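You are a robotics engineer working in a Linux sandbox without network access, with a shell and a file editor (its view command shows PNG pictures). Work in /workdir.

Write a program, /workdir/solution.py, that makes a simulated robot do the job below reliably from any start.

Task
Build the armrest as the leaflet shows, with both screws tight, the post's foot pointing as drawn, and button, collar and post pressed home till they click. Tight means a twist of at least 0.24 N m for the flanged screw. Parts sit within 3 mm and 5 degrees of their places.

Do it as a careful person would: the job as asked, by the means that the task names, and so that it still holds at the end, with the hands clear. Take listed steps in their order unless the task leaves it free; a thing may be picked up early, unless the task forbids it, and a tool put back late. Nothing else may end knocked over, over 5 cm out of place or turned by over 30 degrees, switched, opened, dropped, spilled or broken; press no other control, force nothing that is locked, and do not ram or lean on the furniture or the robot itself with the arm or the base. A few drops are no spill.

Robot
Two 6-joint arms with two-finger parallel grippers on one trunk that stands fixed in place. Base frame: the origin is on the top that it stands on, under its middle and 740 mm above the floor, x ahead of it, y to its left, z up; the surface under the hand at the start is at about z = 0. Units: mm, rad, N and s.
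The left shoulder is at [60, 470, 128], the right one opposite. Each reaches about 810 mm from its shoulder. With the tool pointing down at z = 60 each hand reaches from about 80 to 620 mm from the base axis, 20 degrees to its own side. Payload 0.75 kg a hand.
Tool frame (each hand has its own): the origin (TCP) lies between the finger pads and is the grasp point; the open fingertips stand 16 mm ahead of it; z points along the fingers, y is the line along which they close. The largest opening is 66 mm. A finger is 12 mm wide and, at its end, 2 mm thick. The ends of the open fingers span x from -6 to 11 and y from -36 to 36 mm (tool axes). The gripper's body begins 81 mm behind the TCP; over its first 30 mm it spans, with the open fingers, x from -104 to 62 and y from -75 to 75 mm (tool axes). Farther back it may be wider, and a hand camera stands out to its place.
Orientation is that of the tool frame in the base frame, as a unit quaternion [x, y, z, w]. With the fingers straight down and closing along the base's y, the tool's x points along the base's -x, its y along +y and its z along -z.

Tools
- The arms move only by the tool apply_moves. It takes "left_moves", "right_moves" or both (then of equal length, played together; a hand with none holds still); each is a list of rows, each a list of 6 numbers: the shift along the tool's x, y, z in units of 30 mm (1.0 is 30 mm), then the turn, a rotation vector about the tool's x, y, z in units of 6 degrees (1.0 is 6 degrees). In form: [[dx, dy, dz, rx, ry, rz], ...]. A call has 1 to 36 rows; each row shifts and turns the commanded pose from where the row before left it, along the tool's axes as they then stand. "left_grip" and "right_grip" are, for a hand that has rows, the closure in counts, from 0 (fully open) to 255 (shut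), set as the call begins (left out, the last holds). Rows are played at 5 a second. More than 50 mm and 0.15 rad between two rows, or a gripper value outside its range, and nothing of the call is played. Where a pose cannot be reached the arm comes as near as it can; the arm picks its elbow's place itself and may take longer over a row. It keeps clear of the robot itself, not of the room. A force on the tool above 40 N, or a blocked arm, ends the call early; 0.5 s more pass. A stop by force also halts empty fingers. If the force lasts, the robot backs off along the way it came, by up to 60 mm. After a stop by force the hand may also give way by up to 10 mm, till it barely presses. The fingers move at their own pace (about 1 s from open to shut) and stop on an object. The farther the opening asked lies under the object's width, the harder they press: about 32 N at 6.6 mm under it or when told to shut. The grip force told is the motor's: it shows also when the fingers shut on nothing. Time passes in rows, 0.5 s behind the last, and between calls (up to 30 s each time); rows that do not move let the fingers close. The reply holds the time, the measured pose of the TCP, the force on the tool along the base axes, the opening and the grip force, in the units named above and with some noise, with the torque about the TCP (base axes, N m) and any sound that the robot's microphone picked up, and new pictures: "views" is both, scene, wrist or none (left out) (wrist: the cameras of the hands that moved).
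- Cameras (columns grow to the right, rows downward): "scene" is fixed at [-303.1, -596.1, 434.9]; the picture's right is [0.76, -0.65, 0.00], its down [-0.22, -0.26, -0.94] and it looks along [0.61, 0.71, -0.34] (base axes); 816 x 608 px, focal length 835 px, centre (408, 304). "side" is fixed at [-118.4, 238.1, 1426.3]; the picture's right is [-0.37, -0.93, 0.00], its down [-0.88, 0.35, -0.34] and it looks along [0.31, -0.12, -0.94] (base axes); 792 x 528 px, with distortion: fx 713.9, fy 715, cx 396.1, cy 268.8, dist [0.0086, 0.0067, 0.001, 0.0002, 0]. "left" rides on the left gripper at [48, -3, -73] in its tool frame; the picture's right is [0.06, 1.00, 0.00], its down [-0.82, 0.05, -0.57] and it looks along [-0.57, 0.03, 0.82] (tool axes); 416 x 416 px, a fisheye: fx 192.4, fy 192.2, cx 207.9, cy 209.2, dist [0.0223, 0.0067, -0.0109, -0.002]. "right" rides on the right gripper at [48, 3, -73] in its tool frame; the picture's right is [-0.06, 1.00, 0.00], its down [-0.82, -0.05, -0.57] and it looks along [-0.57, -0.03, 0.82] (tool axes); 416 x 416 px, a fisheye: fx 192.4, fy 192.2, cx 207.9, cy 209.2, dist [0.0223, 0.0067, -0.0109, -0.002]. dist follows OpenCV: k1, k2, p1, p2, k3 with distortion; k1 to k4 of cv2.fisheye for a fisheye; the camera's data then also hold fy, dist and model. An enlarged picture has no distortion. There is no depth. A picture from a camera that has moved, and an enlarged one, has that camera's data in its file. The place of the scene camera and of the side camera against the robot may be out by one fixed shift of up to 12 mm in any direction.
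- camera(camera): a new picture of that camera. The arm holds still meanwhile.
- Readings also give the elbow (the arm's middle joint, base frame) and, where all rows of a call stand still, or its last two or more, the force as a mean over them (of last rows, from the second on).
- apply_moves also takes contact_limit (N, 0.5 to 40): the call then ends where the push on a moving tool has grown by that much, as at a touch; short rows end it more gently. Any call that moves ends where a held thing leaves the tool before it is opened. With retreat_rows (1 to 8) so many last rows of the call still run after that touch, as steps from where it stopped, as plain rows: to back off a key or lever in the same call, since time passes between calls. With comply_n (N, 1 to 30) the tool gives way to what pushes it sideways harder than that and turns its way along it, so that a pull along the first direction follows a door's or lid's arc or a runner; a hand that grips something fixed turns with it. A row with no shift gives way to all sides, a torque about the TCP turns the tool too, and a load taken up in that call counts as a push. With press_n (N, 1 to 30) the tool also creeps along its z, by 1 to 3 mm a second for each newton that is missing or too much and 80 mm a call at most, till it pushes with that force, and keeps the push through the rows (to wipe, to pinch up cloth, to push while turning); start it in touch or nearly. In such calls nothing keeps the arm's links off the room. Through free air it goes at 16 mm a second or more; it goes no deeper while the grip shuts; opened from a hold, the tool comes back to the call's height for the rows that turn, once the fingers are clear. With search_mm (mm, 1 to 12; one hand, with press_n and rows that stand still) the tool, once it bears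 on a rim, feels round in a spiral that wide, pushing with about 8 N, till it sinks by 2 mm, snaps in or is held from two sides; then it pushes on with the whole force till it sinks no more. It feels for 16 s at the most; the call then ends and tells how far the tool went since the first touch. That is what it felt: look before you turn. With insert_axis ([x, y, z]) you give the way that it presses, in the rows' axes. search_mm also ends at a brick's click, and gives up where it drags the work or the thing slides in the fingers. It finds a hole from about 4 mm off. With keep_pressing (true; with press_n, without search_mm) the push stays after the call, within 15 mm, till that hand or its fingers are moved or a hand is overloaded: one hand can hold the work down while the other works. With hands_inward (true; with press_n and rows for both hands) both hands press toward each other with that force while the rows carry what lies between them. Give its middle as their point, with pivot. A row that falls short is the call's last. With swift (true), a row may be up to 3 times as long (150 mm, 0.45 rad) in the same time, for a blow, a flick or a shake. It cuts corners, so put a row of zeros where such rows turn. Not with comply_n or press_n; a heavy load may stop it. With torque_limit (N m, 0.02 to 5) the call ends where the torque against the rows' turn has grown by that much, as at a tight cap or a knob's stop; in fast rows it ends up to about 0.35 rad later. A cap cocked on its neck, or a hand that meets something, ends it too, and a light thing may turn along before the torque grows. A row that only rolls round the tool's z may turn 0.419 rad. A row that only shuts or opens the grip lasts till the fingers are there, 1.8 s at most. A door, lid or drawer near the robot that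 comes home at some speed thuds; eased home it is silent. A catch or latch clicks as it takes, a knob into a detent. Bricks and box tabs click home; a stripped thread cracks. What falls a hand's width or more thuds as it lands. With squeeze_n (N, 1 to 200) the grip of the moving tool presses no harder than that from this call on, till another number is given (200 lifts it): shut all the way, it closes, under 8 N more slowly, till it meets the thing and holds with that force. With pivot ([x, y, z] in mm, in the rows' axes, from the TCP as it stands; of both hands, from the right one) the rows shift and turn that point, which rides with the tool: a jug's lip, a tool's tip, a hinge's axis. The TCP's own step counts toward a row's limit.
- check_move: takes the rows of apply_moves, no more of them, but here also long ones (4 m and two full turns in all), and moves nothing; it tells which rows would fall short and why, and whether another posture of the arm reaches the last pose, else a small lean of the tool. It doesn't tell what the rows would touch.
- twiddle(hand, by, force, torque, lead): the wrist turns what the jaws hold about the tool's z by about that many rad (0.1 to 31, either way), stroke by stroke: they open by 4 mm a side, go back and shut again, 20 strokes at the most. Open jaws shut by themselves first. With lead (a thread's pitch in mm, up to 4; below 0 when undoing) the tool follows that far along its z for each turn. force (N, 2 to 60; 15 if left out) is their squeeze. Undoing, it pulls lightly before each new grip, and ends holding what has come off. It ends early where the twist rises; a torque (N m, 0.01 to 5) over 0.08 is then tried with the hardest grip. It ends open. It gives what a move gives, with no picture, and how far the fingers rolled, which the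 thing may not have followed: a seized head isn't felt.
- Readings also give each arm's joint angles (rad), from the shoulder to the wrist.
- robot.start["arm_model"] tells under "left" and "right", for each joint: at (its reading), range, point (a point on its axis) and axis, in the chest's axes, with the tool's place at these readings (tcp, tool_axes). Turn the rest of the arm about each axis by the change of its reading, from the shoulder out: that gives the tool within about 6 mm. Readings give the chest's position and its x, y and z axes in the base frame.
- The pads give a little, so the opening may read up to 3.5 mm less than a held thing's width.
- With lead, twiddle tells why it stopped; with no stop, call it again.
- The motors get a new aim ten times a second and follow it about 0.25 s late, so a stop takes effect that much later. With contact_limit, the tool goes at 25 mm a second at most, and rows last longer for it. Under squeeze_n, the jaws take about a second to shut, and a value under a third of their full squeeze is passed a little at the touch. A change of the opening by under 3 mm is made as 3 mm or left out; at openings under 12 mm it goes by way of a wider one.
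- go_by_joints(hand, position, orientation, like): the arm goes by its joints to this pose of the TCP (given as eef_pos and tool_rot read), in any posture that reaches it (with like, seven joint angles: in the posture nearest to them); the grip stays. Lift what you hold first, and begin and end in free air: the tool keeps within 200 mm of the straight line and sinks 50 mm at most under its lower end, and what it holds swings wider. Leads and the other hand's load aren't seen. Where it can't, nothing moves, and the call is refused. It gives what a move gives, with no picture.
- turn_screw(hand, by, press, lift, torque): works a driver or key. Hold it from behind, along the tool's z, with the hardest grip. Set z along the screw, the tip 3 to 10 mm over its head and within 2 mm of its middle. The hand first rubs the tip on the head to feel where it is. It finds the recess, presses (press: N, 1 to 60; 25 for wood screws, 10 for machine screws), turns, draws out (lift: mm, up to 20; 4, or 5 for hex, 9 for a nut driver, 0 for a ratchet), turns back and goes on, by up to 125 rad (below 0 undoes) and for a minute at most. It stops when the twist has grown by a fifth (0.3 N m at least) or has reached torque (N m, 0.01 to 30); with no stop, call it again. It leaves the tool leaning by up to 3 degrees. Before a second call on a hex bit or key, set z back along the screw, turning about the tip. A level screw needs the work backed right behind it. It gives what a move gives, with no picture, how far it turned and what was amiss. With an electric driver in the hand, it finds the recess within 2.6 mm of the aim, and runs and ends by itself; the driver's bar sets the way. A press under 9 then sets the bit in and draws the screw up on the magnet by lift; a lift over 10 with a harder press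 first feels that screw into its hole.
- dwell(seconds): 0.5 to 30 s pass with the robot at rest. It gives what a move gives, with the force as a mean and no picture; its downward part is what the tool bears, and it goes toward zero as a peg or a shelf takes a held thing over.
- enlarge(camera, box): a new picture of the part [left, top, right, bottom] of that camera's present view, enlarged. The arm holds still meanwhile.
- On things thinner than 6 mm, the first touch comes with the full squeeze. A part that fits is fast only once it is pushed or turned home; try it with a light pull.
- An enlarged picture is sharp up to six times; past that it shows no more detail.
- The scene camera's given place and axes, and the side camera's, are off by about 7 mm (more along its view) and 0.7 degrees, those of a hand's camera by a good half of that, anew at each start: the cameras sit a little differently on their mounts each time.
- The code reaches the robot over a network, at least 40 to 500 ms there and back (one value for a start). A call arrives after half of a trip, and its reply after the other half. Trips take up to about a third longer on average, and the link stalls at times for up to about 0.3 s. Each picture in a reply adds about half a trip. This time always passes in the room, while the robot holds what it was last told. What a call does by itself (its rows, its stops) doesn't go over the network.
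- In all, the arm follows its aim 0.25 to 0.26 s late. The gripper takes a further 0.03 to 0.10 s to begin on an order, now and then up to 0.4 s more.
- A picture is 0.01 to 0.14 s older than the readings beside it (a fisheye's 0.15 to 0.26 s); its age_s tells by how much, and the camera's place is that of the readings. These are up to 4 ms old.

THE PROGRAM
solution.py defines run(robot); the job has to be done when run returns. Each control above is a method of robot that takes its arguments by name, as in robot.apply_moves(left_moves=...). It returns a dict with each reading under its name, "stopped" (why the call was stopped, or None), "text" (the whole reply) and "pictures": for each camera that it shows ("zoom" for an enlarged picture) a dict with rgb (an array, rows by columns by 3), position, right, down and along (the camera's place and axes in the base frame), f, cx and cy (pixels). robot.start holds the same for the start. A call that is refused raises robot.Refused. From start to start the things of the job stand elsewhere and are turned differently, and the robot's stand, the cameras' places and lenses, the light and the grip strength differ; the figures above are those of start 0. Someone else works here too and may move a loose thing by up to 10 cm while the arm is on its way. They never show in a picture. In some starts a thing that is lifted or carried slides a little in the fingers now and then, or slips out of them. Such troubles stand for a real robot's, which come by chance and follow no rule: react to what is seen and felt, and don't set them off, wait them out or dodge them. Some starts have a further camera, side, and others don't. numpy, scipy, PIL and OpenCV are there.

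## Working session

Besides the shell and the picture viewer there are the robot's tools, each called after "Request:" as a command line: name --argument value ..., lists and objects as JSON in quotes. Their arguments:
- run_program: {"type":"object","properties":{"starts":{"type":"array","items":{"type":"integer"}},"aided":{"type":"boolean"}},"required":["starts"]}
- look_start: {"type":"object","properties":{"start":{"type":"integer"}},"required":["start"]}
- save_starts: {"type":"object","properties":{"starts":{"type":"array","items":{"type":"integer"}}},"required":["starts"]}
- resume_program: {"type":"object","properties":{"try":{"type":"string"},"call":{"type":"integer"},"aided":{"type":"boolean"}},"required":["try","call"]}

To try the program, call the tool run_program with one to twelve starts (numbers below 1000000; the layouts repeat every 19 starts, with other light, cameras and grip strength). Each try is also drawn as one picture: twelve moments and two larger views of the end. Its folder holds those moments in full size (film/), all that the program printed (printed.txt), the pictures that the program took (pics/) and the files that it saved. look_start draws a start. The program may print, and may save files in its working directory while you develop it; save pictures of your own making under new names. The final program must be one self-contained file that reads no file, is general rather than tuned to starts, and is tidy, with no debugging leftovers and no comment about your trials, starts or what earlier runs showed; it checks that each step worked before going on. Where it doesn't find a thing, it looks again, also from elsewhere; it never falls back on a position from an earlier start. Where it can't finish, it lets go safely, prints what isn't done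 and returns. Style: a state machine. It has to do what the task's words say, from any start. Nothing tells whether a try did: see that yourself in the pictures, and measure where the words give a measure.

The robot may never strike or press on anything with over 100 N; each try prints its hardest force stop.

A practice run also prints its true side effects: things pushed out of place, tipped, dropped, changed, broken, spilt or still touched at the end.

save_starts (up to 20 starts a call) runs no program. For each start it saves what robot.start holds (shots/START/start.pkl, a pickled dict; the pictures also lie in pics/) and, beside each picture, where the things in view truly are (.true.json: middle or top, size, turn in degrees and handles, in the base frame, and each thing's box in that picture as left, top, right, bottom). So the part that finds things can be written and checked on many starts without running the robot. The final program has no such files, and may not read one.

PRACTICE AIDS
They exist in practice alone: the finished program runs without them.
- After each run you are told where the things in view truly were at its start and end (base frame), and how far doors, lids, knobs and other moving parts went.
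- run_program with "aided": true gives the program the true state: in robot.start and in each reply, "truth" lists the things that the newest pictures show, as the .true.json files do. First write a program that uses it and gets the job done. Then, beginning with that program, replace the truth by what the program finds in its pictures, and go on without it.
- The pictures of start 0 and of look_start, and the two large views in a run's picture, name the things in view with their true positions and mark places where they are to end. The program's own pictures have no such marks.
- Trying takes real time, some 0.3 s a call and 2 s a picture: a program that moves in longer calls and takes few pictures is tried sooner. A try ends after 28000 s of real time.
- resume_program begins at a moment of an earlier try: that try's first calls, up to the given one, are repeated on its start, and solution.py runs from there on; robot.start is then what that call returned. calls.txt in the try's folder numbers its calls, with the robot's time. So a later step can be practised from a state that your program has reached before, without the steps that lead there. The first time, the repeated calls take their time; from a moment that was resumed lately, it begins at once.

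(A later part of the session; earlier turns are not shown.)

```bash
cd /workdir; cat dev/m_hand.py
```

```text
from m_kin import *
from m_shapes import *


# ---------------------------------------------------------------------------
# One arm: where its tool truly is, and moving it there against the joints' friction
# ---------------------------------------------------------------------------
class Trouble(Exception):
    """A step did not work."""


class Stopped(Trouble):
    """The robot ended a move early."""


class Calibration:
    """Maps joint readings to the tool's true pose, learnt from sightings of the jig.

    Unknowns: joint offsets, sag of three joints, shift and turn of the base, twist of the tool."""
    PRIOR = np.r_[np.radians([1, 1.5, 1.5, 3, 3, 4]), np.radians([0.4, 0.4, 0.8]), 15, 15, 3, math.radians(1),
                  1.5, 1, 1, np.radians([0.5, 0.5, 1])]
    UNEXPLAINED = np.diag(np.r_[0.5, 0.5, 0.5, np.radians([0.15, 0.15, 0.15])] ** 2)

    def __init__(self, chain):
        self.chain = chain
        self.x = np.zeros(len(self.PRIOR))
        self.cov = np.diag(self.PRIOR ** 2)
        self.sightings = []
        self.rest = (np.zeros(6), np.zeros(6))      # joints and unexplained twist of the last sighting

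    def loads(self, q):
        """Rough weight moments on shoulder, elbow and wrist pitch, each up to about 1."""
        fore = math.sin(q[1] + q[2])
        hand = math.cos(q[1] + q[2]) * math.cos(q[3]) * math.sin(q[4]) + fore * math.cos(q[4])
        pitch = math.cos(q[1] + q[2]) * math.sin(q[4]) + fore * math.cos(q[3]) * math.cos(q[4])
        loads = np.zeros((6, 3))
        loads[1, 0] = 0.55 * math.sin(q[1] + self.chain.crank) + 0.35 * fore + 0.1 * hand
        loads[2, 1] = 0.8 * fore + 0.2 * hand
        loads[4, 2] = pitch
        return loads

    def bend(self, q):
        return self.x[:6] + self.loads(q) @ self.x[6:9]

    def ends(self):
        return pose(self.x[9:12], rot_z(self.x[12])), pose(self.x[13:16], rot(self.x[16:19]))

    def modelled(self, q):
        base, tool = self.ends()
        return base @ self.chain.forward(q + self.bend(q)) @ tool

    def leftover(self, q):
        return self.rest[1] * math.exp(-np.linalg.norm(q - self.rest[0]) / 0.6)

    def forward(self, q):
        return nudged(self.modelled(q), self.leftover(q))

    def inverse(self, T, near, margin=0.02):
        base, tool = self.ends()
        q = near
        for _ in range(3):
            bent = self.chain.inverse(inv(base) @ nudged(T, -self.leftover(q)) @ inv(tool), near + self.bend(near), -0.12)
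            if bent is None:
                return None
            q = bent - self.bend(q)
        limits = self.chain.limits
        return q if np.all((q > limits[:, 0] + margin) & (q < limits[:, 1] - margin)) else None

    def slopes(self, q):
        T, J = self.modelled(q), self.chain.jacobian(q + self.bend(q))
        tool = np.kron(np.eye(2), T[:3, :3])
        return np.c_[J, J @ self.loads(q), np.eye(6)[:, :3], np.r_[cross(EZ, T[:3, 3]), EZ], tool]

    def doubt(self, q):
        """Covariance of the tool's pose."""
        A = self.slopes(q)
        return A @ self.cov @ A.T + 2 * self.UNEXPLAINED

    def learn(self, q, T, cov):
        """Takes in that the tool was seen at T with these readings."""
        self.sightings = [s for s in self.sightings if np.abs(s[0] - q).max() > 0.04][-50:] + [(q.copy(), T, cov)]
        for _ in range(3):
            H = np.diag(self.PRIOR ** -2.0)
            g = -H @ self.x
            for joints, seen, noise in self.sightings:
                A, r = self.slopes(joints), gap(seen, self.modelled(joints))
                W = np.linalg.inv(noise + self.UNEXPLAINED)
                W = W / max(1, math.sqrt(r @ W @ r) / 4) if len(self.sightings) > 3 else W
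                H, g = H + A.T @ W @ A, g + A.T @ W @ r
            self.x = self.x + np.linalg.solve(H, g)
        self.cov = np.linalg.inv(H)
        self.rest = (q.copy(), self.UNEXPLAINED @ np.linalg.solve(self.UNEXPLAINED + cov, gap(T, self.modelled(q))))


class Hand:
    FRICTION = vec(1.5, 15, 6, 3, 5, 3.5) * 1e-3      # how far an aim leads a sliding joint
    JERK = vec(1.3, 2.5, 3, 3.5, 3.5, 3) * 1e-3       # how unevenly a joint breaks loose
    STIFFNESS = vec(80, 430, 350, 56, 70, 15) * 1e3   # N mm per rad
    OPEN = 66.0

    def __init__(self, cell, side):
        self.cell, self.side = cell, side
        start = cell.robot.start
        self.chain = Chain(start["arm_model"][side], vec(*start["chest position"]).round())
        self.calibration = Calibration(self.chain)
        self.read(start)
        self.aim = self.q.copy()            # the commanded joint angles
        self.adrift = True                  # whether the robot's own aim may differ from them
        self.lead = np.zeros(6)             # aim less reading, friction aside
        self.mount = inv(self.chain.forward(self.q)) @ View(start["pictures"][side]).told
        self.told_mount = self.mount.copy()
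        self.views = []                     # pictures taken since the last move
        self.held = None                    # the thing in the fingers
        self.hold = None                    # its pose in the tool's frame

    # -- readings ----------------------------------------------------------
    def read(self, reply):
        self.readings = list(reply[self.side + "_joint angles"])
        q = np.array(self.readings)[Chain.JOINTS] * self.chain.signs
        told = pose(reply[self.side + "_eef_pos"], Rotation.from_quat(reply[self.side + "_tool_rot"]).as_matrix())
        J, weights = self.chain.jacobian(q), vec(0.15, 0.15, 0.15, 1e-3, 1e-3, 1e-3) ** -2
        H = (J.T * weights) @ J + np.eye(6) / 6e-4 ** 2
        self.q = q + np.linalg.solve(H, (J.T * weights) @ gap(told, self.chain.forward(q)))
        self.opening = reply[self.side + "_gripper_width"]
        self.squeeze = reply[self.side + "_gripper_force"]
        self.force = vec(*reply.get(self.side + "_mean force", reply[self.side + "_force"]))
        self.torque = vec(*reply[self.side + "_wrist_torque"])

    @property
    def T(self):
        return self.calibration.forward(self.q)

    @property
    def touching(self):
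        return self.force[2] > 7

    def joints_for(self, T, near=None, margin=0.02):
        return self.calibration.inverse(T, self.q if near is None else near, margin)

    # -- moving ------------------------------------------------------------
    def closure(self, opening):
        return int(np.clip(round(255 * (1 - opening / self.OPEN)), 0, 255))

    def send(self, aims, opening=None, free=True, **options):
        """Commands these joint angles, a row each. `free` says that the tool touches nothing."""
        if opening is not None:
            options[self.side + "_grip"] = self.closure(opening)
        before, reply = self.q, None
        self.views = []
        for first in range(0, len(aims), 36):
            rows, T = [], self.chain.forward(self.aim)
            for aim in aims[first:first + 36]:
                step, T = inv(T) @ self.chain.forward(aim), self.chain.forward(aim)
                rows.append(np.r_[step[:3, 3] / 30, np.degrees(rotvec(step[:3, :3])) / 6].round(7).tolist())
            reply = self.cell.call("apply_moves", **{self.side + "_moves": rows}, **options)
            self.aim = aim.copy()
            if reply["stopped"]:
                self.aim, self.adrift = self.q.copy(), True
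                raise Stopped(f"the {self.side} hand was stopped: {reply['stopped']}")
        if free and not self.touching:
            last = aims[-1] - aims[max(0, len(aims) - 4)] if len(aims) > 3 else self.q - before
            sliding = (np.abs(self.q - before) > 3e-3) & (np.abs(last) > 1e-3)
            play = self.aim - self.q - self.lead
            expected = np.where(sliding, np.sign(last) * self.FRICTION, np.clip(play, -self.FRICTION, self.FRICTION))
            self.lead = self.lead + (0.75 if len(aims) > 5 else 0.5) * (play - expected)
        return reply

    def take_aim(self):
        """Rows are relative, so after a stop the robot is told once where to stand."""
        if self.adrift:
            aim, T = self.q.copy(), self.chain.forward(self.q)
            self.cell.call("go_by_joints", hand=self.side, position=T[:3, 3].tolist(), like=self.readings,
                           orientation=Rotation.from_matrix(T[:3, :3]).as_quat().tolist())
            self.aim, self.adrift, self.views = aim, False, []

    def glide(self, path, pace=40.0, **options):
        """Runs through joint angles at `pace` mm a row at the most, easing in and out."""
        points = [self.q] + list(path)
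        steps = [np.zeros(6)] + [b - a for a, b in zip(points, points[1:])]
        poses = [self.chain.forward(q) for q in points]
        lengths = [0.0]
        for a, b, step in zip(poses, poses[1:], steps[1:]):
            far, turn = apart(a, b)
            lengths.append(lengths[-1] + max(far / pace, turn / min(7.5, 0.4 * pace), np.abs(step).max() / 0.2, 1e-6))
        count = max(1, math.ceil(lengths[-1] + min(2.0, lengths[-1])))
        speeds = np.minimum(1, 0.36 * np.minimum(np.arange(count) + 1.5, count - np.arange(count)))
        marks = np.cumsum(speeds) / speeds.sum() * lengths[-1]
        aims, slack, last = [], np.clip(self.aim - self.q - self.lead, -self.FRICTION, self.FRICTION), self.q
        for q in np.array([np.interp(marks, lengths, column) for column in np.array(points).T]).T:
            slack = np.clip(slack + 5 * (q - last), -self.FRICTION, self.FRICTION)
            aims.append(q + self.lead + slack)
            last = q
        return self.send(self.bridged(aims), **options)

    def bridged(self, aims):
        """The aims with rows put in where a step would be too long."""
        out, last = [], self.aim
        for aim in aims:
            far, turn = apart(self.chain.forward(last), self.chain.forward(aim))
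            count = math.ceil(max(far / 47, turn / 8.2, 1e-6))
            out += [last + (aim - last) * (k + 1) / count for k in range(count)]
            last = aim
        return out

    def line(self, T, start=None):
        """Joint angles along the straight way to a pose, or None."""
        q = self.q if start is None else start
        origin = self.calibration.forward(q)
        d = gap(T, origin)
        count = math.ceil(max(np.linalg.norm(d[:3]) / 15, np.linalg.norm(d[3:]) / 0.1, 1e-6))
        path = []
        for k in range(count):
            following = self.joints_for(nudged(origin, d * (k + 1) / count), q)
            if following is None or np.abs(following - q).max() > 0.6:
                return None
            q = following
            path.append(q)
        return path

    def move(self, T, pace=12.0, **options):
        path = self.line(T)
        if path is None:
            raise Trouble(f"the {self.side} hand cannot move there in a line")
        return self.glide(path, pace, **options)

    def pause(self, rows=1, **options):
        return self.send([self.aim] * rows, free=False, **options)

    def step_joints(self, change, rows=1, **options):
        """A small change of some joints, with their friction taken up first."""
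        goal = self.q + change + self.lead + np.sign(change) * self.FRICTION
        goal = np.where(change > 0, np.maximum(goal, self.aim + change / 2), np.minimum(goal, self.aim + change / 2))
        goal = np.where(change == 0, self.aim, goal)
        return self.send([goal - change * k / rows for k in reversed(range(rows))], **options)

    def sunk(self, depth, point, q=None):
        """The joints after the shoulder alone has lowered a point of the tool by this much."""
        q = (self.q if q is None else q).copy()
        height = apply(self.calibration.forward(q), point)[2] - depth
        for _ in range(2):
            where = apply(self.calibration.forward(q), point)
            q[1] += (where[2] - height) / ((where - self.chain.shoulder) @ rot_z(q[0])[:, 0])
        return q

    def over(self, T, point, height):
        """The pose from which the shoulder alone lowers the tool onto T."""
        q = self.joints_for(T)
        if q is None:
            raise Trouble(f"the {self.side} hand cannot reach that far")
        return self.calibration.forward(self.sunk(-height, point, q))

    def settle(self, T, point, across, degrees, height=0.0, within=1.5, tries=8):
        """Edges about till a point of the tool, `height` over its goal, would sink onto the goal."""
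        allowed = np.r_[across, across, within, np.radians(np.ones(3) * degrees)]
        for attempt in range(tries + 1):
            above = apply(self.T, point)[2] - apply(T, point)[2]
            landing = self.calibration.forward(self.sunk(above, point))
            error = gap(T @ pose(point), landing @ pose(point))
            error[2] = max(height - above, 2.5) if self.touching else height - above
            error /= allowed
            worst = max(math.hypot(*error[:2]), *np.abs(error[2:]))
            if worst < 1 or attempt == tries:
                return worst
            J = self.slopes(self.q, point)
            J[[0, 1, 3, 4, 5]] -= np.outer(J[[0, 1, 3, 4, 5], 1], J[2] / J[2, 1])
            J /= allowed[:, None]
            best = (np.inf, None)
            for chosen in (np.flatnonzero([n >> j & 1 for j in range(6)]) for n in range(1, 64)):
                A = J[:, chosen]
                change = np.linalg.solve(A.T @ A + np.eye(len(chosen)) * 100, A.T @ error)
                cost = ((error - A @ change) ** 2).sum() + 0.35 * ((A * self.JERK[chosen]) ** 2).sum()
                if cost < best[0]:
                    best = (cost, chosen, change)
            change = np.zeros(6)
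            change[best[1]] = best[2]
            self.step_joints(change, rows=2 if np.abs(change).max() > 0.012 else 1)

    def lower(self, height, point, force=6.0, tries=6):
        """Sinks a point of the tool to a height, or till the push is `force`; tells how much is left."""
        for _ in range(tries):
            left = apply(self.T, point)[2] - height
            if left < 0.5 or self.force[2] > force:
                break
            change = self.sunk(max(left, 1.5), point) - self.q
            self.step_joints(change, rows=math.ceil(left / 4), free=False)
        return apply(self.T, point)[2] - height

    def slopes(self, q, point):
        """The Jacobian of a point of the tool."""
        J = self.chain.jacobian(q + self.calibration.bend(q))
        J[:3] += cross(J[3:].T, self.calibration.forward(q)[:3, :3] @ point).T
        return J

    def bearing(self, q, point, force):
        """What to add to the aim for a point of the tool to push down with this force."""
        return -force * self.slopes(q, point)[2] / self.STIFFNESS + (0, self.FRICTION[1], 0, 0, 0, 0)

    def press(self, q, point, force):
        """Pushes straight down from these joint angles."""
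        goal = q + self.lead + self.bearing(q, point, force)
        return self.send(self.bridged([(self.aim + goal) / 2, goal]), free=False)

    def relax(self):
        self.send(self.bridged([self.q + self.lead]), free=False)

    # -- seeing ------------------------------------------------------------
    def picture(self, point=None, radius=None):
        """A picture of the hand's camera: all that it sees, or a ball round a point."""
        if point is None:
            view = View(self.cell.call("camera", camera=self.side)["pictures"][self.side])
        else:
            wide = self.cell.lens[self.side]
            wide.T = self.T @ self.mount
            far = np.linalg.norm(point - wide.T[:3, 3])
            half = np.clip(wide.f * math.atan2(radius, far), wide.width / 12, wide.width / 3.4)
            middle = np.clip(wide.project(point) + 0.5, half, wide.width - half)
            box = np.r_[middle - half, middle + half].tolist()
            view = View(self.cell.call("enlarge", camera=self.side, box=box)["pictures"]["zoom"])
        self.mask_fingers(view)
        self.views.append(view)
        self.refresh()
        return view

    def refresh(self):
        for view in self.views:
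            view.T = self.T @ self.mount

    def mask_fingers(self, view, grow=0.8):
        view.T = self.mount.copy()
        view.unmasked = view.valid.copy()
        mask = np.zeros_like(view.valid)
        corners = np.r_[FINGER_OUTLINE, FINGER_OUTLINE[:1]]
        outline = np.concatenate([np.linspace(a, b, 8) for a, b in zip(corners, corners[1:])])
        for s in (1, -1):
            pixels = view.project(TIP + (outline + (0, self.opening / 2, 0)) * (1, s, 1))
            cv2.fillPoly(mask, [np.clip(pixels, -2e4, 2e4).round().astype(np.int32)], 1)
        size = 2 * math.ceil(grow * view.f / 90) + 3
        rays = view.rays(np.stack(np.meshgrid(np.arange(view.width), np.arange(view.height)), -1))
        view.valid[(cv2.dilate(mask, np.ones((size, size), np.uint8)) > 0) | (rays[..., 2] < -0.15 * rays[..., 0])] = 0

    def calibrate_mount(self):
        """Finds where the camera sits from how it sees the open fingertips."""
        view = self.picture(apply(self.T, (3, 0, 10)), 52)
        masked, view.valid, view.T = view.valid, view.unmasked, self.told_mount
        fingers, best = finger_shape(self.opening), Fit(np.eye(4))
        for depth in np.arange(-15, 16, 2.5):
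            start = search_shape(view, fingers, pose(depth * self.told_mount[:3, 2]), 45, blur=2.5)[1]
            fit = fit_shape([view], fingers, pose(start[:3, 3]), spread(6, 0.3), reach=(10, 6, 3, 2), centre=np.eye(4), swell=0.01)
            best = max(best, fit, key=lambda f: f.share - 0.2 * f.rms)
        view.valid, view._edge_maps = masked, {}
        if best.share > 0.92:
            self.mount = inv(best.T) @ self.told_mount
        self.views.remove(view)
        return best
```

```bash
cd /workdir; cat dev/m_plan.py dev/m_cell.py dev/m_skill.py
```

```text
from m_hand import *
from m_parts import *


# ---------------------------------------------------------------------------
# Planning: clearance, routes, and stances for taking and leaving parts
# ---------------------------------------------------------------------------
class Room:
    """The solids that one arm has to keep clear of."""

    def __init__(self, placed, balls=()):
        solids = []
        for shape, T in placed:
            solids += [(apply(T, middle), T[:3, :3], half, False) for middle, half in shape.boxes]
            solids += [(apply(T, (x, y, (z0 + z1) / 2)), T[:3, :3], vec(r, r, (z1 - z0) / 2), True) for x, y, r, z0, z1 in shape.drums]
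        solids += [(ball[:3], np.eye(3), np.full(3, ball[3]), True) for ball in balls]
        self.middles, self.axes, self.halves, self.drums = (np.array(column) for column in zip(*solids))

    def distances(self, points, chosen):
        local = np.abs((points[None] - self.middles[chosen, None]) @ self.axes[chosen])
        drums = self.drums[chosen]
        local[drums, :, 0] = np.hypot(local[drums, :, 0], local[drums, :, 1])
        local[drums, :, 1] = 0
        out = local - self.halves[chosen, None]
        return np.linalg.norm(np.maximum(out, 0), axis=2) + np.minimum(out.max(2), 0)

    def clearance(self, balls, far=60.0):
        """The least distance of any of the balls from any solid, up to `far`."""
        middle = balls[:, :3].mean(0)
        extent = (np.linalg.norm(balls[:, :3] - middle, axis=1) + balls[:, 3]).max()
        near = np.flatnonzero(self.distances(middle[None], slice(None))[:, 0] < extent + far)
        return min(far, (self.distances(balls[:, :3], near) - balls[:, 3]).min()) if len(near) else far


def placed_balls(T, balls):
    return np.c_[apply(T, balls[:, :3]), balls[:, 3]]


def arm_balls(hand, q):
    """Balls along the upper arm and the forearm."""
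    q = q + hand.calibration.bend(q)
    elbow, wrist = hand.chain.links(q)[:2]
    shoulder = hand.chain.shoulder
    corner = shoulder + 300 * (rot_z(q[0]) @ rot_y(q[1]))[:, 2]
    centres = np.r_[np.linspace(shoulder, corner, 6), np.linspace(elbow, wrist, 7)]
    return np.c_[centres + hand.calibration.x[9:12], np.full(len(centres), 28.0)]


class Stance:
    """One hand at one grasp of a part in one place: joints there, backed off, and lifted."""
    BACK = 42.0

    def __init__(self, hand, grasp, place, joints, opening, cost):
        self.hand, self.grasp, self.place, self.opening, self.cost = hand, grasp, place, opening, cost
        self.q, self.backed, self.lifted = joints
        self.T = place @ grasp.tool


class Planner:
    POSTURE = vec(0, 0.3, 1.3, 0, 1.5, 0)

    def __init__(self, cell, hand, thing=None):
        """Plans for this hand, with the thing it is about to move left out of the room."""
        self.cell, self.hand, self.thing = cell, hand, thing
        placed = [(t.kind.shape, t.T) for t in cell.things if t.T is not None and t is not thing and t is not hand.held]
        self.solids = placed + [(cell.jig_shape, cell.jig), (cell.wall_shape, cell.jig)]
        self.room = Room(self.solids)

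    def joints(self, T, near=None):
        """Joint angles for a pose in the usual posture, well off the arm's limits."""
        hand = self.hand
        reach = T[:3, 3] - hand.chain.hand * T[:3, 2] - hand.chain.shoulder
        if np.linalg.norm(reach) > 640 or math.hypot(*reach[:2]) < 120 or math.hypot(*(T[:3, 3] - hand.chain.shoulder)[:2]) < 170:
            return None
        q = hand.joints_for(T, self.POSTURE if near is None else near, 0.12)
        if q is None or q[4] < 0.3 or abs(q[3]) > 2.3 or self.stretch(q) > 599:
            return None
        return q

    def stretch(self, q):
        return np.linalg.norm(self.hand.chain.links(q + self.hand.calibration.bend(q))[1] - self.hand.chain.shoulder)

    def stance(self, grasp, place, lift=30.0, plays=(7, 5, 3.5), bench=0.8):
        """The stance for this grasp and place if the hand has room for it, else None."""
        T = place @ grasp.tool
        if T[2, 2] > 0.1 or (place[2, 3] < 60 and abs(T[2, 1]) > 0.5):
            return None
        joints = []
        for goal in (T, T @ pose(-Stance.BACK * EZ), shifted(T, lift * EZ)):
            joints.append(self.joints(goal, joints[0] if joints else None))
            if joints[-1] is None or np.abs(joints[-1] - joints[0]).max() > 1.0:
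                return None
        if self.room.clearance(arm_balls(self.hand, joints[0])) < 5:
            return None
        own = Room([(self.thing.kind.shape, place)]) if self.thing else None
        for play in plays:
            opening = min(Hand.OPEN, round(grasp.width + 2 * play))
            balls = hand_balls(opening)
            margins = np.interp(balls[:, 2], (-80, -20, 16), (7, 3, 1))
            balls = np.c_[balls[:, :3], balls[:, 3] + margins]
            swept = np.vstack([placed_balls(T @ pose(-back * EZ), balls) for back in (0, 12, 28)])
            low = placed_balls(T, hand_balls(opening))
            if (low[:, 2] - low[:, 3] - 2 * (margins - 1)).min() < bench:
                return None
            room = self.room.clearance(swept, 10)
            if room > 0 and (own is None or own.clearance(swept, 10) > 0):
                stretch = max(self.stretch(q) for q in joints)
                cost = (grasp.cost + (angle(T[:3, 2], -EZ) / 25) ** 2 + (max(0, stretch - 560) / 25) ** 2 + (plays[0] - play) / 2
                        + 1.5 * max(0, 1 - room / 8) + max(0, abs(joints[0][5]) - 2.2) + 2 * max(0, 0.7 - joints[0][4]))
                return Stance(self.hand, grasp, place, joints, opening, cost)
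        return None

    def stances(self, grasps, places, **options):
        """The cheapest stance for each of the grasps that has one."""
        found = {}
        for grasp in grasps:
            options_here = [s for s in (self.stance(grasp, place, **options) for place in places) if s]
            if options_here:
                found[grasp] = min(options_here, key=lambda s: s.cost)
        return found

    # -- routes ------------------------------------------------------------
    def margin(self, q, balls, room):
        """Clearance of the hand, its load and the arm; the bench counts half."""
        moved = placed_balls(self.hand.calibration.forward(q), balls)
        return min(room.clearance(moved, 35), room.clearance(arm_balls(self.hand, q), 35) + 10, (moved[:, 2] - moved[:, 3]).min() / 2)

    def raised(self, q, height):
        """The same pose higher up, drawn in toward the shoulder where the reach asks for it."""
        T = self.hand.calibration.forward(q)
        inward = unit((self.hand.chain.shoulder - T[:3, 3]) * (1, 1, 0))
        for pull in (0, 0.25, 0.5, 0.8):
            found = self.joints(shifted(T, height * (EZ + pull * inward)), q)
            if found is not None and np.abs(found - q).max() < 1.2:
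                return found
        return None

    def route(self, goal, opening):
        """Joint angles along a roomy way to the goal, or None."""
        hand, start = self.hand, self.hand.q
        balls = hand_balls(int(round(opening)))
        if hand.held:
            balls = np.r_[balls, np.c_[apply(hand.hold, hand.held.kind.points), np.ones(len(hand.held.kind.points))]]
        other = self.cell.other(hand)
        room = Room(self.solids + ([(self.thing.kind.shape, self.thing.T)] if self.thing and self.thing is not hand.held else []),
                    np.r_[arm_balls(other, other.q), placed_balls(other.T, hand_balls(66)[-21:])] + (0, 0, 0, 15))
        least = min(8, self.margin(start, balls, room) - 1.5, self.margin(goal, balls, room) - 1.5)
        legs = {}

        def leg(a, b):
            key = a.tobytes() + b.tobytes()
            if key not in legs:
                length = max(apart(hand.chain.forward(a), hand.chain.forward(b))[0], 200 * np.abs(b - a).max())
                path = np.linspace(a, b, int(length / 14) + 2)[1:]
                cost = length
                for q in path:
                    margin = self.margin(q, balls, room)
                    cost += length / len(path) * 12 * max(0, 1 - margin / 32) ** 2 if margin > least else math.inf
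                    if cost == math.inf:
                        break
                legs[key] = (cost, list(path))
            return legs[key]

        def ends(q):
            return [[]] + [[up] for up in (self.raised(q, height) for height in (45, 100, 170)) if up is not None]

        firsts, lasts, best = ends(start), ends(goal), (math.inf, None)
        detours = [[]] + [[self.POSTURE * (0, 1, 1, 1, 1, 0) + (start + goal) / 2 * (1, 0, 0, 0, 0, 1) - (0, back, 0, 0, -back, 0)]
                          for back in (0.1, 0.35, 0.6)]
        for detour in detours:
            for first in firsts:
                for last in lasts:
                    points = [start] + first + detour + last + [goal]
                    cost, path = 25.0 * len(points), []
                        if cost < best[0]:
                            cost, path = cost + leg(a, b)[0], path + leg(a, b)[1]
                    best = min(best, (cost, path), key=lambda option: option[0])
            if best[1] is not None:
                break
        return best[1]
from m_plan import *


# ---------------------------------------------------------------------------
# The bench: the jig, the things on it and both hands
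# ---------------------------------------------------------------------------
class Cell:
    def __init__(self, robot):
        self.robot = robot
        self.lens = {side: View(robot.start["pictures"][side]) for side in ("left", "right")}
        self.hands = [Hand(self, side) for side in ("left", "right")]
        self.jig_shape, self.wall_shape = jig_shape(), wall_shape()
        self.jig = None
        self.things = []
        self.heard = []

    def call(self, control, **arguments):
        reply = getattr(self.robot, control)(**arguments)
        if "left_eef_pos" in reply:
            for hand in self.hands:
                hand.read(reply)
        if "heard" in reply:
            self.heard.append(str(reply["heard"]))
        return reply

    def other(self, hand):
        return self.hands[1 - self.hands.index(hand)]

    def where(self, thing):
        for hand in self.hands:
            if hand.held is thing:
                return hand.T @ hand.hold
        return thing.T

    def screens(self, skip=None, grow=1.0):
        """What may hide an edge."""
        found = [(t.kind.shape, self.where(t), grow) for t in self.things if t is not skip and t.T is not None]
        return found if skip is self.jig_shape else found + [(self.jig_shape, self.jig, -0.6)]

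    def sight_jig(self, hand):
        """Corrects the hand's calibration by the jig as its present pictures show it."""
        T, others = hand.T, self.screens(self.jig_shape)
        lever = np.eye(6)
        lever[:3, 3:] = cross(np.eye(3), self.jig[:3, 3] - T[:3, 3]).T
        doubt = lever @ hand.calibration.doubt(hand.q) @ lever.T
        prior = np.linalg.inv(4 * doubt)
        sure = math.degrees(math.sqrt(np.trace(doubt[3:, 3:]))) < 0.9
        views = sorted(hand.views, key=lambda v: v.f)
        start = self.jig
        if not sure:
            start = search_shape(views[0], self.jig_shape, start, 36, others, turns=range(-8, 9, 2))[1]
            fits = []
            for tip in ((0, 0), (2.5, 0), (-2.5, 0), (0, 2.5), (0, -2.5)):
                tipped = nudged(start, np.r_[0, 0, 0, np.radians(tip), 0])
                fits.append(fit_shape(views[:1], self.jig_shape, tipped, prior, others, (5, 4, 3, 2), self.jig))
            start = max(fits, key=lambda f: f.share - 0.3 * f.rms).T
        else:
            start = fit_shape(views[:1], self.jig_shape, start, prior, others, (3, 2), self.jig).T
        fit = fit_shape(views, self.jig_shape, start, prior, others, (4, 2.5, 2), self.jig)
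        if fit.share < 0.55 or fit.count < 80:
            return fit
        information = np.linalg.inv(fit.cov) - prior + spread(100, 30)
        error = np.linalg.solve(information, np.linalg.inv(fit.cov) @ gap(fit.T, self.jig))
        error = np.where(np.abs(error) < 2 * np.abs(gap(fit.T, self.jig)) + 1e-3, error, gap(fit.T, self.jig))
        back = np.linalg.inv(lever)
        hand.calibration.learn(hand.q, self.jig @ inv(nudged(self.jig, error)) @ T, 2 * back @ np.linalg.inv(information) @ back.T)
        hand.refresh()
        return fit
from m_cell import *


# ---------------------------------------------------------------------------
# Handling: going places, looking closely, taking a part and setting it in
# ---------------------------------------------------------------------------
def nearest_twin(kind, T, wanted):
    """The pose that looks the same as T and is turned least from the wanted one."""
    best = min((T @ twin for twin in kind.twins), key=lambda option: apart(option, wanted)[1])
    if kind.round:
        best[:3, :3] = turn_onto(wanted[:3, 2], best[:3, 2]) @ wanted[:3, :3]
    return best


class Handler(Cell):
    PARKED = {"left": pose((340, 380, 250), about(EZ, -20) @ DOWN), "right": pose((300, -430, 250), about(EZ, 20) @ DOWN)}

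    def park(self, hand):
        if apart(hand.T, self.PARKED[hand.side])[0] > 40:
            self.drive(hand, hand.joints_for(self.PARKED[hand.side], Planner.POSTURE))

    def drive(self, hand, goal, opening=None, thing=None):
        path = Planner(self, hand, thing).route(goal, max(hand.opening, opening or 0))
        if path is None:
            raise Trouble(f"no free way for the {hand.side} hand")
        hand.take_aim()
        hand.glide(path, 28 if hand.held else 42, opening=opening)

    def travel(self, hand, goal, opening=None, thing=None):
        self.park(self.other(hand))
        self.drive(hand, goal, opening, thing)

    def look(self, hand, *spots):
        """A wide picture and close ones of (point, radius); the jig in them corrects the hand."""
        hand.pause()
        hand.picture()
        for point, radius in spots:
            hand.picture(point, radius)
        return self.sight_jig(hand)

    def match(self, hand, thing, start, prior, reach=25, turns=(0,), axis=None):
        """Fits a thing to the hand's present pictures, from a pose that may be a little off."""
        shape, others = thing.kind.shape, self.screens(thing)
        views = sorted(hand.views, key=lambda v: v.f)[-2:]
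        views = views[-1:] if thing.kind.radius < 40 else views
        starts = [start, search_shape(views[-1], shape, start, reach, others, turns, axis, blur=2.5)[1]]
        fits = [fit_shape(views, shape, T, prior, others, (10, 6, 3, 2), start) for T in starts]
        return max(fits, key=lambda f: f.share - 0.2 * f.rms)

    def inspect(self, hand, thing):
        """Measures a loose thing from where the hand stands."""
        self.look(hand, (thing.middle, thing.kind.radius + 16))
        fit = self.match(hand, thing, thing.T, spread((8, 8, 2.5), (1.5, 1.5, 8)), 70, (0,) if thing.kind.round else (-6, -3, 0, 3, 6), EZ)
        self.note("inspect", hand, thing, fit)
        if fit.share < 0.35:
            raise Trouble(f"the {thing.kind.name} is not where it was")
        thing.T = fit.T

    def measure_hold(self, hand):
        """Measures how the part sits in the fingers, from the present pictures."""
        T = hand.T
        fit = self.match(hand, hand.held, T @ hand.hold, spread((2, 0.8, 2.5), (2, 5, 2), T[:3, :3]))
        self.note("hold", hand, hand.held, fit)
        if fit.share > 0.35:
            hand.hold = inv(T) @ fit.T
        return fit

    def pick(self, thing, stance):
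        hand, grasp = stance.hand, stance.grasp
        self.travel(hand, stance.backed, stance.opening, thing)
        self.inspect(hand, thing)
        place = nearest_twin(thing.kind, thing.T, stance.place)
        T = place @ grasp.tool
        hand.move(T @ pose(-16 * EZ))
        hand.settle(T @ pose(-16 * EZ), TIP, 1.8, 2, within=4)
        hand.move(T, 6)
        hand.settle(T, TIP, 1.0, 1.5, within=1.0)
        self.note("at grasp", hand, gap(hand.T @ pose(TIP), T @ pose(TIP)))
        hold = inv(hand.T) @ place
        hand.pause(opening=0)
        hand.pause()
        self.note("closed", hand, hand.opening, hand.squeeze, grasp.width)
        if abs(hand.opening - grasp.width + 1.5) > 4:
            raise Trouble(f"the fingers did not close on the {thing.kind.name}")
        hand.held, hand.hold = thing, shifted(hold, -apply(hold, grasp.point)[1] * EY)
        hand.move(shifted(hand.T, 28 * EZ), 8)

    def release(self, hand, opening):
        thing = hand.held
        thing.T = hand.T @ hand.hold
        hand.pause(opening=opening)
        hand.held = hand.hold = None
        hand.move(hand.T @ pose(-Stance.BACK * EZ), 10)

    def direct_plan(self, thing, places, lift, grasps=None):
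        """The best pair of stances that takes a thing from where it is to one of the places."""
        plans = []
        for hand in self.hands:
            planner = Planner(self, hand, thing)
            leaves = planner.stances(grasps or thing.kind.grasps, places, lift=lift, plays=(4, 2.5))
            takes = planner.stances(leaves, [thing.T @ twin for twin in thing.kind.twins])
            plans += [(take, leaves[grasp]) for grasp, take in takes.items()]
        return min(plans, key=lambda plan: plan[0].cost + 1.5 * plan[1].cost, default=None)

    def hover(self, stance, height, spots):
        """Brings the held part over its place, as the hand's camera sees both."""
        hand = stance.hand
        self.travel(hand, stance.lifted)
        hand.move(shifted(stance.place, height * EZ) @ inv(hand.hold), 6)
        self.look(hand, *spots)
        return self.measure_hold(hand)

    def tool_for(self, hand, place):
        """The tool's pose that puts the held part at a place."""
        return nearest_twin(hand.held.kind, place, hand.T @ hand.hold) @ inv(hand.hold)

    def note(self, *things):
        pass
```

```bash
cd /workdir; cat dev/m_work.py dev/aid.py dev/fake.py dev/util.py solution.py
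```

```text
from m_skill import *


# ---------------------------------------------------------------------------
# Fitting: setting a held part into its place, pressing it home, turning screws
# ---------------------------------------------------------------------------
class Seat:
    """Where a part goes, in the frame of the thing that takes it.

    Its underside meets that thing at height `mouth`, with `play` to spare all round."""

    def __init__(self, base, T, mouth, play, focus):
        self.base, self.local, self.mouth, self.play, self.focus = base, T, mouth, play, focus

    @property
    def T(self):
        return self.base.T @ self.local

    def at(self, height):
        """The part's pose with its underside at this height over the mouth."""
        return self.T @ pose((0, 0, self.mouth + height - self.local[2, 3]))

    @property
    def depth(self):
        return self.mouth - self.local[2, 3]


class Fitter(Handler):
    def refit(self, hand, thing, slack=1.5):
        """Measures a fitted part in the hand's present pictures."""
        fit = self.match(hand, thing, thing.T, spread((slack, slack, 0.1), (0.05, 0.05, slack / 3)), 12)
        self.note("refit", hand, thing, fit)
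        if fit.share > 0.45:
            thing.T = fit.T
        return fit

    def study(self, hand, seat, jig):
        """Sees the held part and its seat in one picture."""
        spot = ((seat.at(0)[:3, 3] + apply(hand.T @ hand.hold, hand.held.kind.middle)) / 2, seat.focus)
        if jig:
            self.look(hand, (seat.at(0)[:3, 3], 120), spot)
        else:
            hand.pause()
            hand.picture(*spot)
        self.refit(hand, seat.base)
        if self.measure_hold(hand).share < 0.35:
            raise Trouble(f"the {hand.held.kind.name} does not sit in the fingers as it should")

    def enter(self, hand, seat, depth):
        """Lines the held part up and lowers it by `depth` into the mouth of its seat."""
        self.study(hand, seat, jig=True)
        for attempt in range(6):
            T, point = self.tool_for(hand, seat.at(0)), hand.hold[:3, 3]
            if attempt == 0:
                hand.move(hand.over(T, point, 6), 6)
            hand.settle(T, point, seat.play, 1.5, height=5, within=2)
            if attempt == 0:
                self.study(hand, seat, jig=False)
                T, point = self.tool_for(hand, seat.at(0)), hand.hold[:3, 3]
                error = hand.settle(T, point, seat.play, 1.5, height=5, within=2.5)
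                self.note("settled", hand, error)
            left = hand.lower(seat.at(-depth)[2, 3], point)
            self.note("lowered", hand, left, hand.force, gap(hand.T @ hand.hold, nearest_twin(hand.held.kind, seat.at(0), hand.T @ hand.hold)) * vec(1, 1, 1, 57, 57, 57))
            if left < depth - 3:
                return
            self.study(hand, seat, jig=False)
            self.feel_depth(hand, seat.at(-0.4)[2, 3])
            hand.step_joints(hand.sunk(-4, point) - hand.q, free=False)
        raise Trouble(f"the {hand.held.kind.name} does not go in")

    def feel_depth(self, hand, height):
        """A touch tells how far along the camera's line of sight the held part is."""
        place = hand.T @ hand.hold
        sight = unit(place[:3, 3] - (hand.T @ hand.mount)[:3, 3])
        hand.hold = inv(hand.T) @ shifted(place, sight * np.clip(height - place[2, 3], -3, 3) / min(sight[2], -0.5))

    def slide(self, hand, seat, short=0.0):
        """Takes the held part straight down till it is `short` of its seat or meets resistance."""
        start = hand.T
        left = (start @ hand.hold)[2, 3] - seat.T[2, 3] - short
        for travel in np.linspace(0, left, math.ceil(max(left, 0) / 12) + 1)[1:]:
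            hand.move(shifted(start, -travel * EZ), 4, free=False)
            self.note("slid", hand, (hand.T @ hand.hold)[2, 3], hand.force)
            if hand.force[2] > 12:
                break
from m_work import *
import pickle, os, copy
from util import overlay, tile
np.set_printoptions(linewidth=200,suppress=True,precision=2)
DEG=vec(1,1,1,57.3,57.3,57.3)
def tr(robot,name): return [t for t in robot.start['truth'] if t['name']==name]
class Rec:
    """dev wrapper: logs every call"""
    def __init__(s,robot,n=0):
        s.r=robot; s.log=[('start',{},robot.start)]; s.Refused=robot.Refused; s.start=robot.start; s.n=n; s.time=0; s.last=robot.start
    def __getattr__(s,name):
        def f(**k):
            r=getattr(s.r,name)(**k); s.log.append((name,k,r)); s.n+=1
            if 'time_s' in r: s.time=r['time_s']; s.last=r
            if r.get('stopped') or name not in('apply_moves','camera','enlarge') or any(x in k for x in('press_n','torque_limit')) or any(w in r['text'].lower() for w in('sound','click','heard','microph','thud','crack')):
                lines=[l for l in r['text'].split('\n') if not l.startswith(('left_','right_','chest','time_s','left j','right j'))]
                print(f'  [{s.n} {name}]',r.get('stopped'),' | '.join(lines)[:420])
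            return r
        return f
    def save(s): pickle.dump(s.log,open('log.pkl','wb'))
class Dev:
    shots=0
    def note(s,tag,hand=None,*a):
        head=f'{s.robot.n} {s.robot.time:.0f}s {tag} {hand.side[0] if hand else ""}'
        if a and isinstance(a[-1],Fit):
            thing,f=a; s.shots+=1
            print(head,thing.kind.name,'share %.2f n %d rms %.2f'%(f.share,f.count,f.rms),'moved',gap(f.T,s.where(thing))*DEG,'p',f.p,f'#{s.shots}')
            V=sorted(hand.views,key=lambda v:v.f)
            items=[(thing.kind.shape,f.T)]+[(sh,T) for sh,T,g in s.screens(thing)]
            tile([overlay(v,items) for v in V],len(V),f'n{s.shots:03d}_{tag}.png')
        else: print(head,*[np.round(x,2) if isinstance(x,(np.ndarray,float)) else x for x in a])
    def checkpoint(s,tag=''):
        r=s.robot; s.robot=None
        pickle.dump(s,open(f'ck_{r.n}.pkl','wb')); s.robot=r; print('checkpoint',r.n,tag)
class DevHandler(Dev,Fitter): pass
def restore(robot,path):
    c=pickle.load(open(path,'rb')); c.robot=Rec(robot,int(path.split('_')[-1][:-4]))
    c.jig_shape,c.wall_shape=jig_shape(),wall_shape()
    for t in c.things:
        if t.kind.name=='driver': t.kind=DRIVER; t.T=pose(t.T[:3,3]+15.5*EZ,t.T[:3,:3])@pose((100.5,0,0),about(EY,-90))
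        t.kind=KINDS.get(t.kind.name,t.kind)
    for h in c.hands:
        if not hasattr(h,'adrift'): h.adrift=True
        if not hasattr(h,'readings'): h.readings=list(robot.start[h.side+'_joint angles']) if h.side+'_joint angles' in robot.start else None
    return c
NAMES={'backing plate':PLATE,'arm sleeve':SLEEVE,'button spring':SPRING,'flanged screw':SCREW,'height button':BUTTON,'guide collar':COLLAR,'arm post':POST}
def driver_pose(t): return pose((*t['centre'][:2],15.5),about(EZ,t['yaw']))@pose((100.5,0,0),about(EY,-90))
KINDS={k.name:k for k in (BUSH,PLATE,SLEEVE,SCREW,SPRING,BUTTON,COLLAR,POST,DRIVER,LEAFLET,POLE)}
def things_from_truth(truth,post=None):
    out=[Thing(POLE,np.eye(4))]
    for t in truth:
        c=vec(*t['centre']); R=about(EZ,t['yaw'])
        if t['name']=='leaflet': out.append(Thing(LEAFLET,pose((c[0],c[1],0),about(EZ,t['yaw']+90))@pose((-96.5,0,0))))
        elif t['name']=='cross screwdriver': out.append(Thing(DRIVER,driver_pose(t)))
        elif t['name']=='arm post':
            R=about(EZ,post[0])@about(EY,post[1]); out.append(Thing(POST,pose(c-R@POST.middle,R)))
        elif t['name'] in NAMES: out.append(Thing(NAMES[t['name']],pose((c[0],c[1],t['foot_top_z'][0]),R)))
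    return out
def warm_up(c):
    L,R=c.hands
    def goq(h,T):
        q=h.joints_for(T); return h.glide(list(np.linspace(h.q,q,13)[1:]))
    goq(L,c.PARKED['left'])
    for h,sg in ((R,-1),(L,1)):
        for i,(dx,dy,z,yaw,tilt) in enumerate(((-40,110,200,20,0),(-150,150,190,-30,10),(-60,90,150,80,10))):
            T=pose(apply(c.jig,(dx,sg*dy,z))); hd=heading(T[:3,3]-h.chain.shoulder)
            T[:3,:3]=about(about(EZ,hd)@EY,-tilt)@about(EZ,-sg*yaw)@DOWN
            if h.joints_for(T) is None: continue
            goq(h,T)
            if i==0: h.pause(); f=h.calibrate_mount(); print('mount',round(f.share,2),gap(f.T,np.eye(4))*DEG)
            f=c.look(h,(apply(c.jig,(-30,sg*30,10)),150)); print('jig',round(f.share,2))
        if h is R: c.park(R)
"""dry run of planning only"""
from aid import *
class FakeRobot:
    Refused=Exception
    def __init__(s,n):
        import json,glob
        s.start=pickle.load(open(f'/workdir/shots/{n}/start.pkl','rb')); seen={}
        for f in glob.glob(f'/workdir/shots/{n}/pics/*.true.json'):
            for t in json.load(open(f))['things']: seen[(t['name'],tuple(t['centre']))]=t
        s.start['truth']=list(seen.values())
import sys, pickle, json, glob
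sys.path.insert(0,'/workdir/dev')
from m_vision import *
from PIL import Image, ImageDraw
def loadlog(run):
    return pickle.load(open(glob.glob(f'/workdir/runs/{run}*/log.pkl')[0],'rb'))
def loadpic(png):
    d=json.load(open(png[:-4]+'.json')); d['rgb']=np.array(Image.open(png).convert('RGB')); return d
def ortho(views,x0,x1,y0,y1,z,s=3,grid=10):
    xs=np.arange(x1,x0,-1/s); ys=np.arange(y1,y0,-1/s)
    P=np.stack(list(np.meshgrid(xs,ys,indexing='ij'))+[np.full((len(xs),len(ys)),float(z))],-1)
    out=np.zeros(P.shape[:2]+(3,),np.uint8)
    for v in views:
        u=v.project(P); m=v.shows(u); out[m]=sample(v.rgb,u)[m]
    if grid:
        for x in range(int(np.ceil(x0/grid))*grid,int(x1),grid):
            r=int(round((x1-x)*s)); out[r:r+1,::3]=(255,0,0) if x%50==0 else (0,0,0)
            if x%20==0: cv2.putText(out,str(x),(0,r),0,0.35,(255,255,0))
        for y in range(int(np.ceil(y0/grid))*grid,int(y1),grid):
            r=int(round((y1-y)*s)); out[::3,r:r+1]=(255,0,0) if y%50==0 else (0,0,0)
            if y%20==0: cv2.putText(out,str(y),(r-8,10),0,0.35,(255,255,0))
    return out
def overlay(v,items,others=(),k=1,col=(0,255,0)):
    im=cv2.resize(v.rgb,None,fx=k,fy=k,interpolation=cv2.INTER_CUBIC)
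    for sh,T in items:
        P=seen_edges(v,sh,T,[(s,t,-0.4) for s,t in items if s is not sh or t is not T]+list(others))[0]
        for u in v.project(apply(T,P)):
            cv2.circle(im,(int(round(((u[0]+.5)*k-.5)*16)),int(round(((u[1]+.5)*k-.5)*16))),10,col,-1,cv2.LINE_AA,4)
    return im
def tile(ims,cols,path):
    h=max(i.shape[0] for i in ims); w=max(i.shape[1] for i in ims); rows=(len(ims)+cols-1)//cols
    M=np.zeros((rows*h,cols*w,3),np.uint8)
    for k,i in enumerate(ims):
        if i.ndim==2: i=np.dstack([i]*3)
        M[k//cols*h:k//cols*h+i.shape[0],k%cols*w:k%cols*w+i.shape[1]]=i
    Image.fromarray(M).save(path)
import sys; sys.path.insert(0,'/workdir/dev')
from aid import *
def run(robot):
    c=restore(robot,'/workdir/runs/030_start0/ck_179.pkl'); b=c.robot
    get=lambda k:[t for t in c.things if t.kind is k]
    def truth(n): print('   truth',[(t['name'],t['centre'],t['yaw'],t['tilt'],t['foot_top_z']) for t in b.log[-1][2].get('truth',[]) if t['name'] in n])
    try:
        sl=get(SLEEVE)[0]; N=('guide collar','arm post','arm sleeve')
        for kind,seat,depth in ((COLLAR,Seat(sl,pose((0,0,92)),TOWER_TOP,.7,55),4),(POST,Seat(get(COLLAR)[0],pose((0,0,-85)),17,1.2,55),8)):
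            th=get(kind)[0]
            if kind is POST: seat.base.T=nearest_twin(COLLAR,seat.base.T,sl.T); print(seat.T[:3,1])
            take,leave=c.direct_plan(th,[seat.at(-depth)@t for t in kind.twins],35); h=take.hand
            print('plan',h.side,take.grasp.tilt,take.grasp.width,take.cost,leave.cost,take.opening,leave.opening)
            c.pick(th,take); c.travel(h,leave.lifted); c.checkpoint('lifted')
            c.enter(h,seat,depth); truth(N); c.checkpoint('entered'); c.heard=[]
            c.slide(h,seat); point=h.hold[:3,3]; q=h.q.copy(); truth(N)
            for F in (4,8,12,16,20,24,28):
                if c.heard: break
                h.press(q,point,F); print(b.n,F,(h.T@h.hold)[:3,3],h.force,h.opening); truth(N)
            h.relax(); c.checkpoint('pressed')
            c.release(h,leave.opening); c.look(h,(th.middle,th.kind.radius+10)); f=c.match(h,th,th.T,spread((2,2,6),(3,3,1)),40); c.note('check',h,th,f); th.T=f.T
            truth(N); c.checkpoint(kind.name)
    finally: b.save()
```

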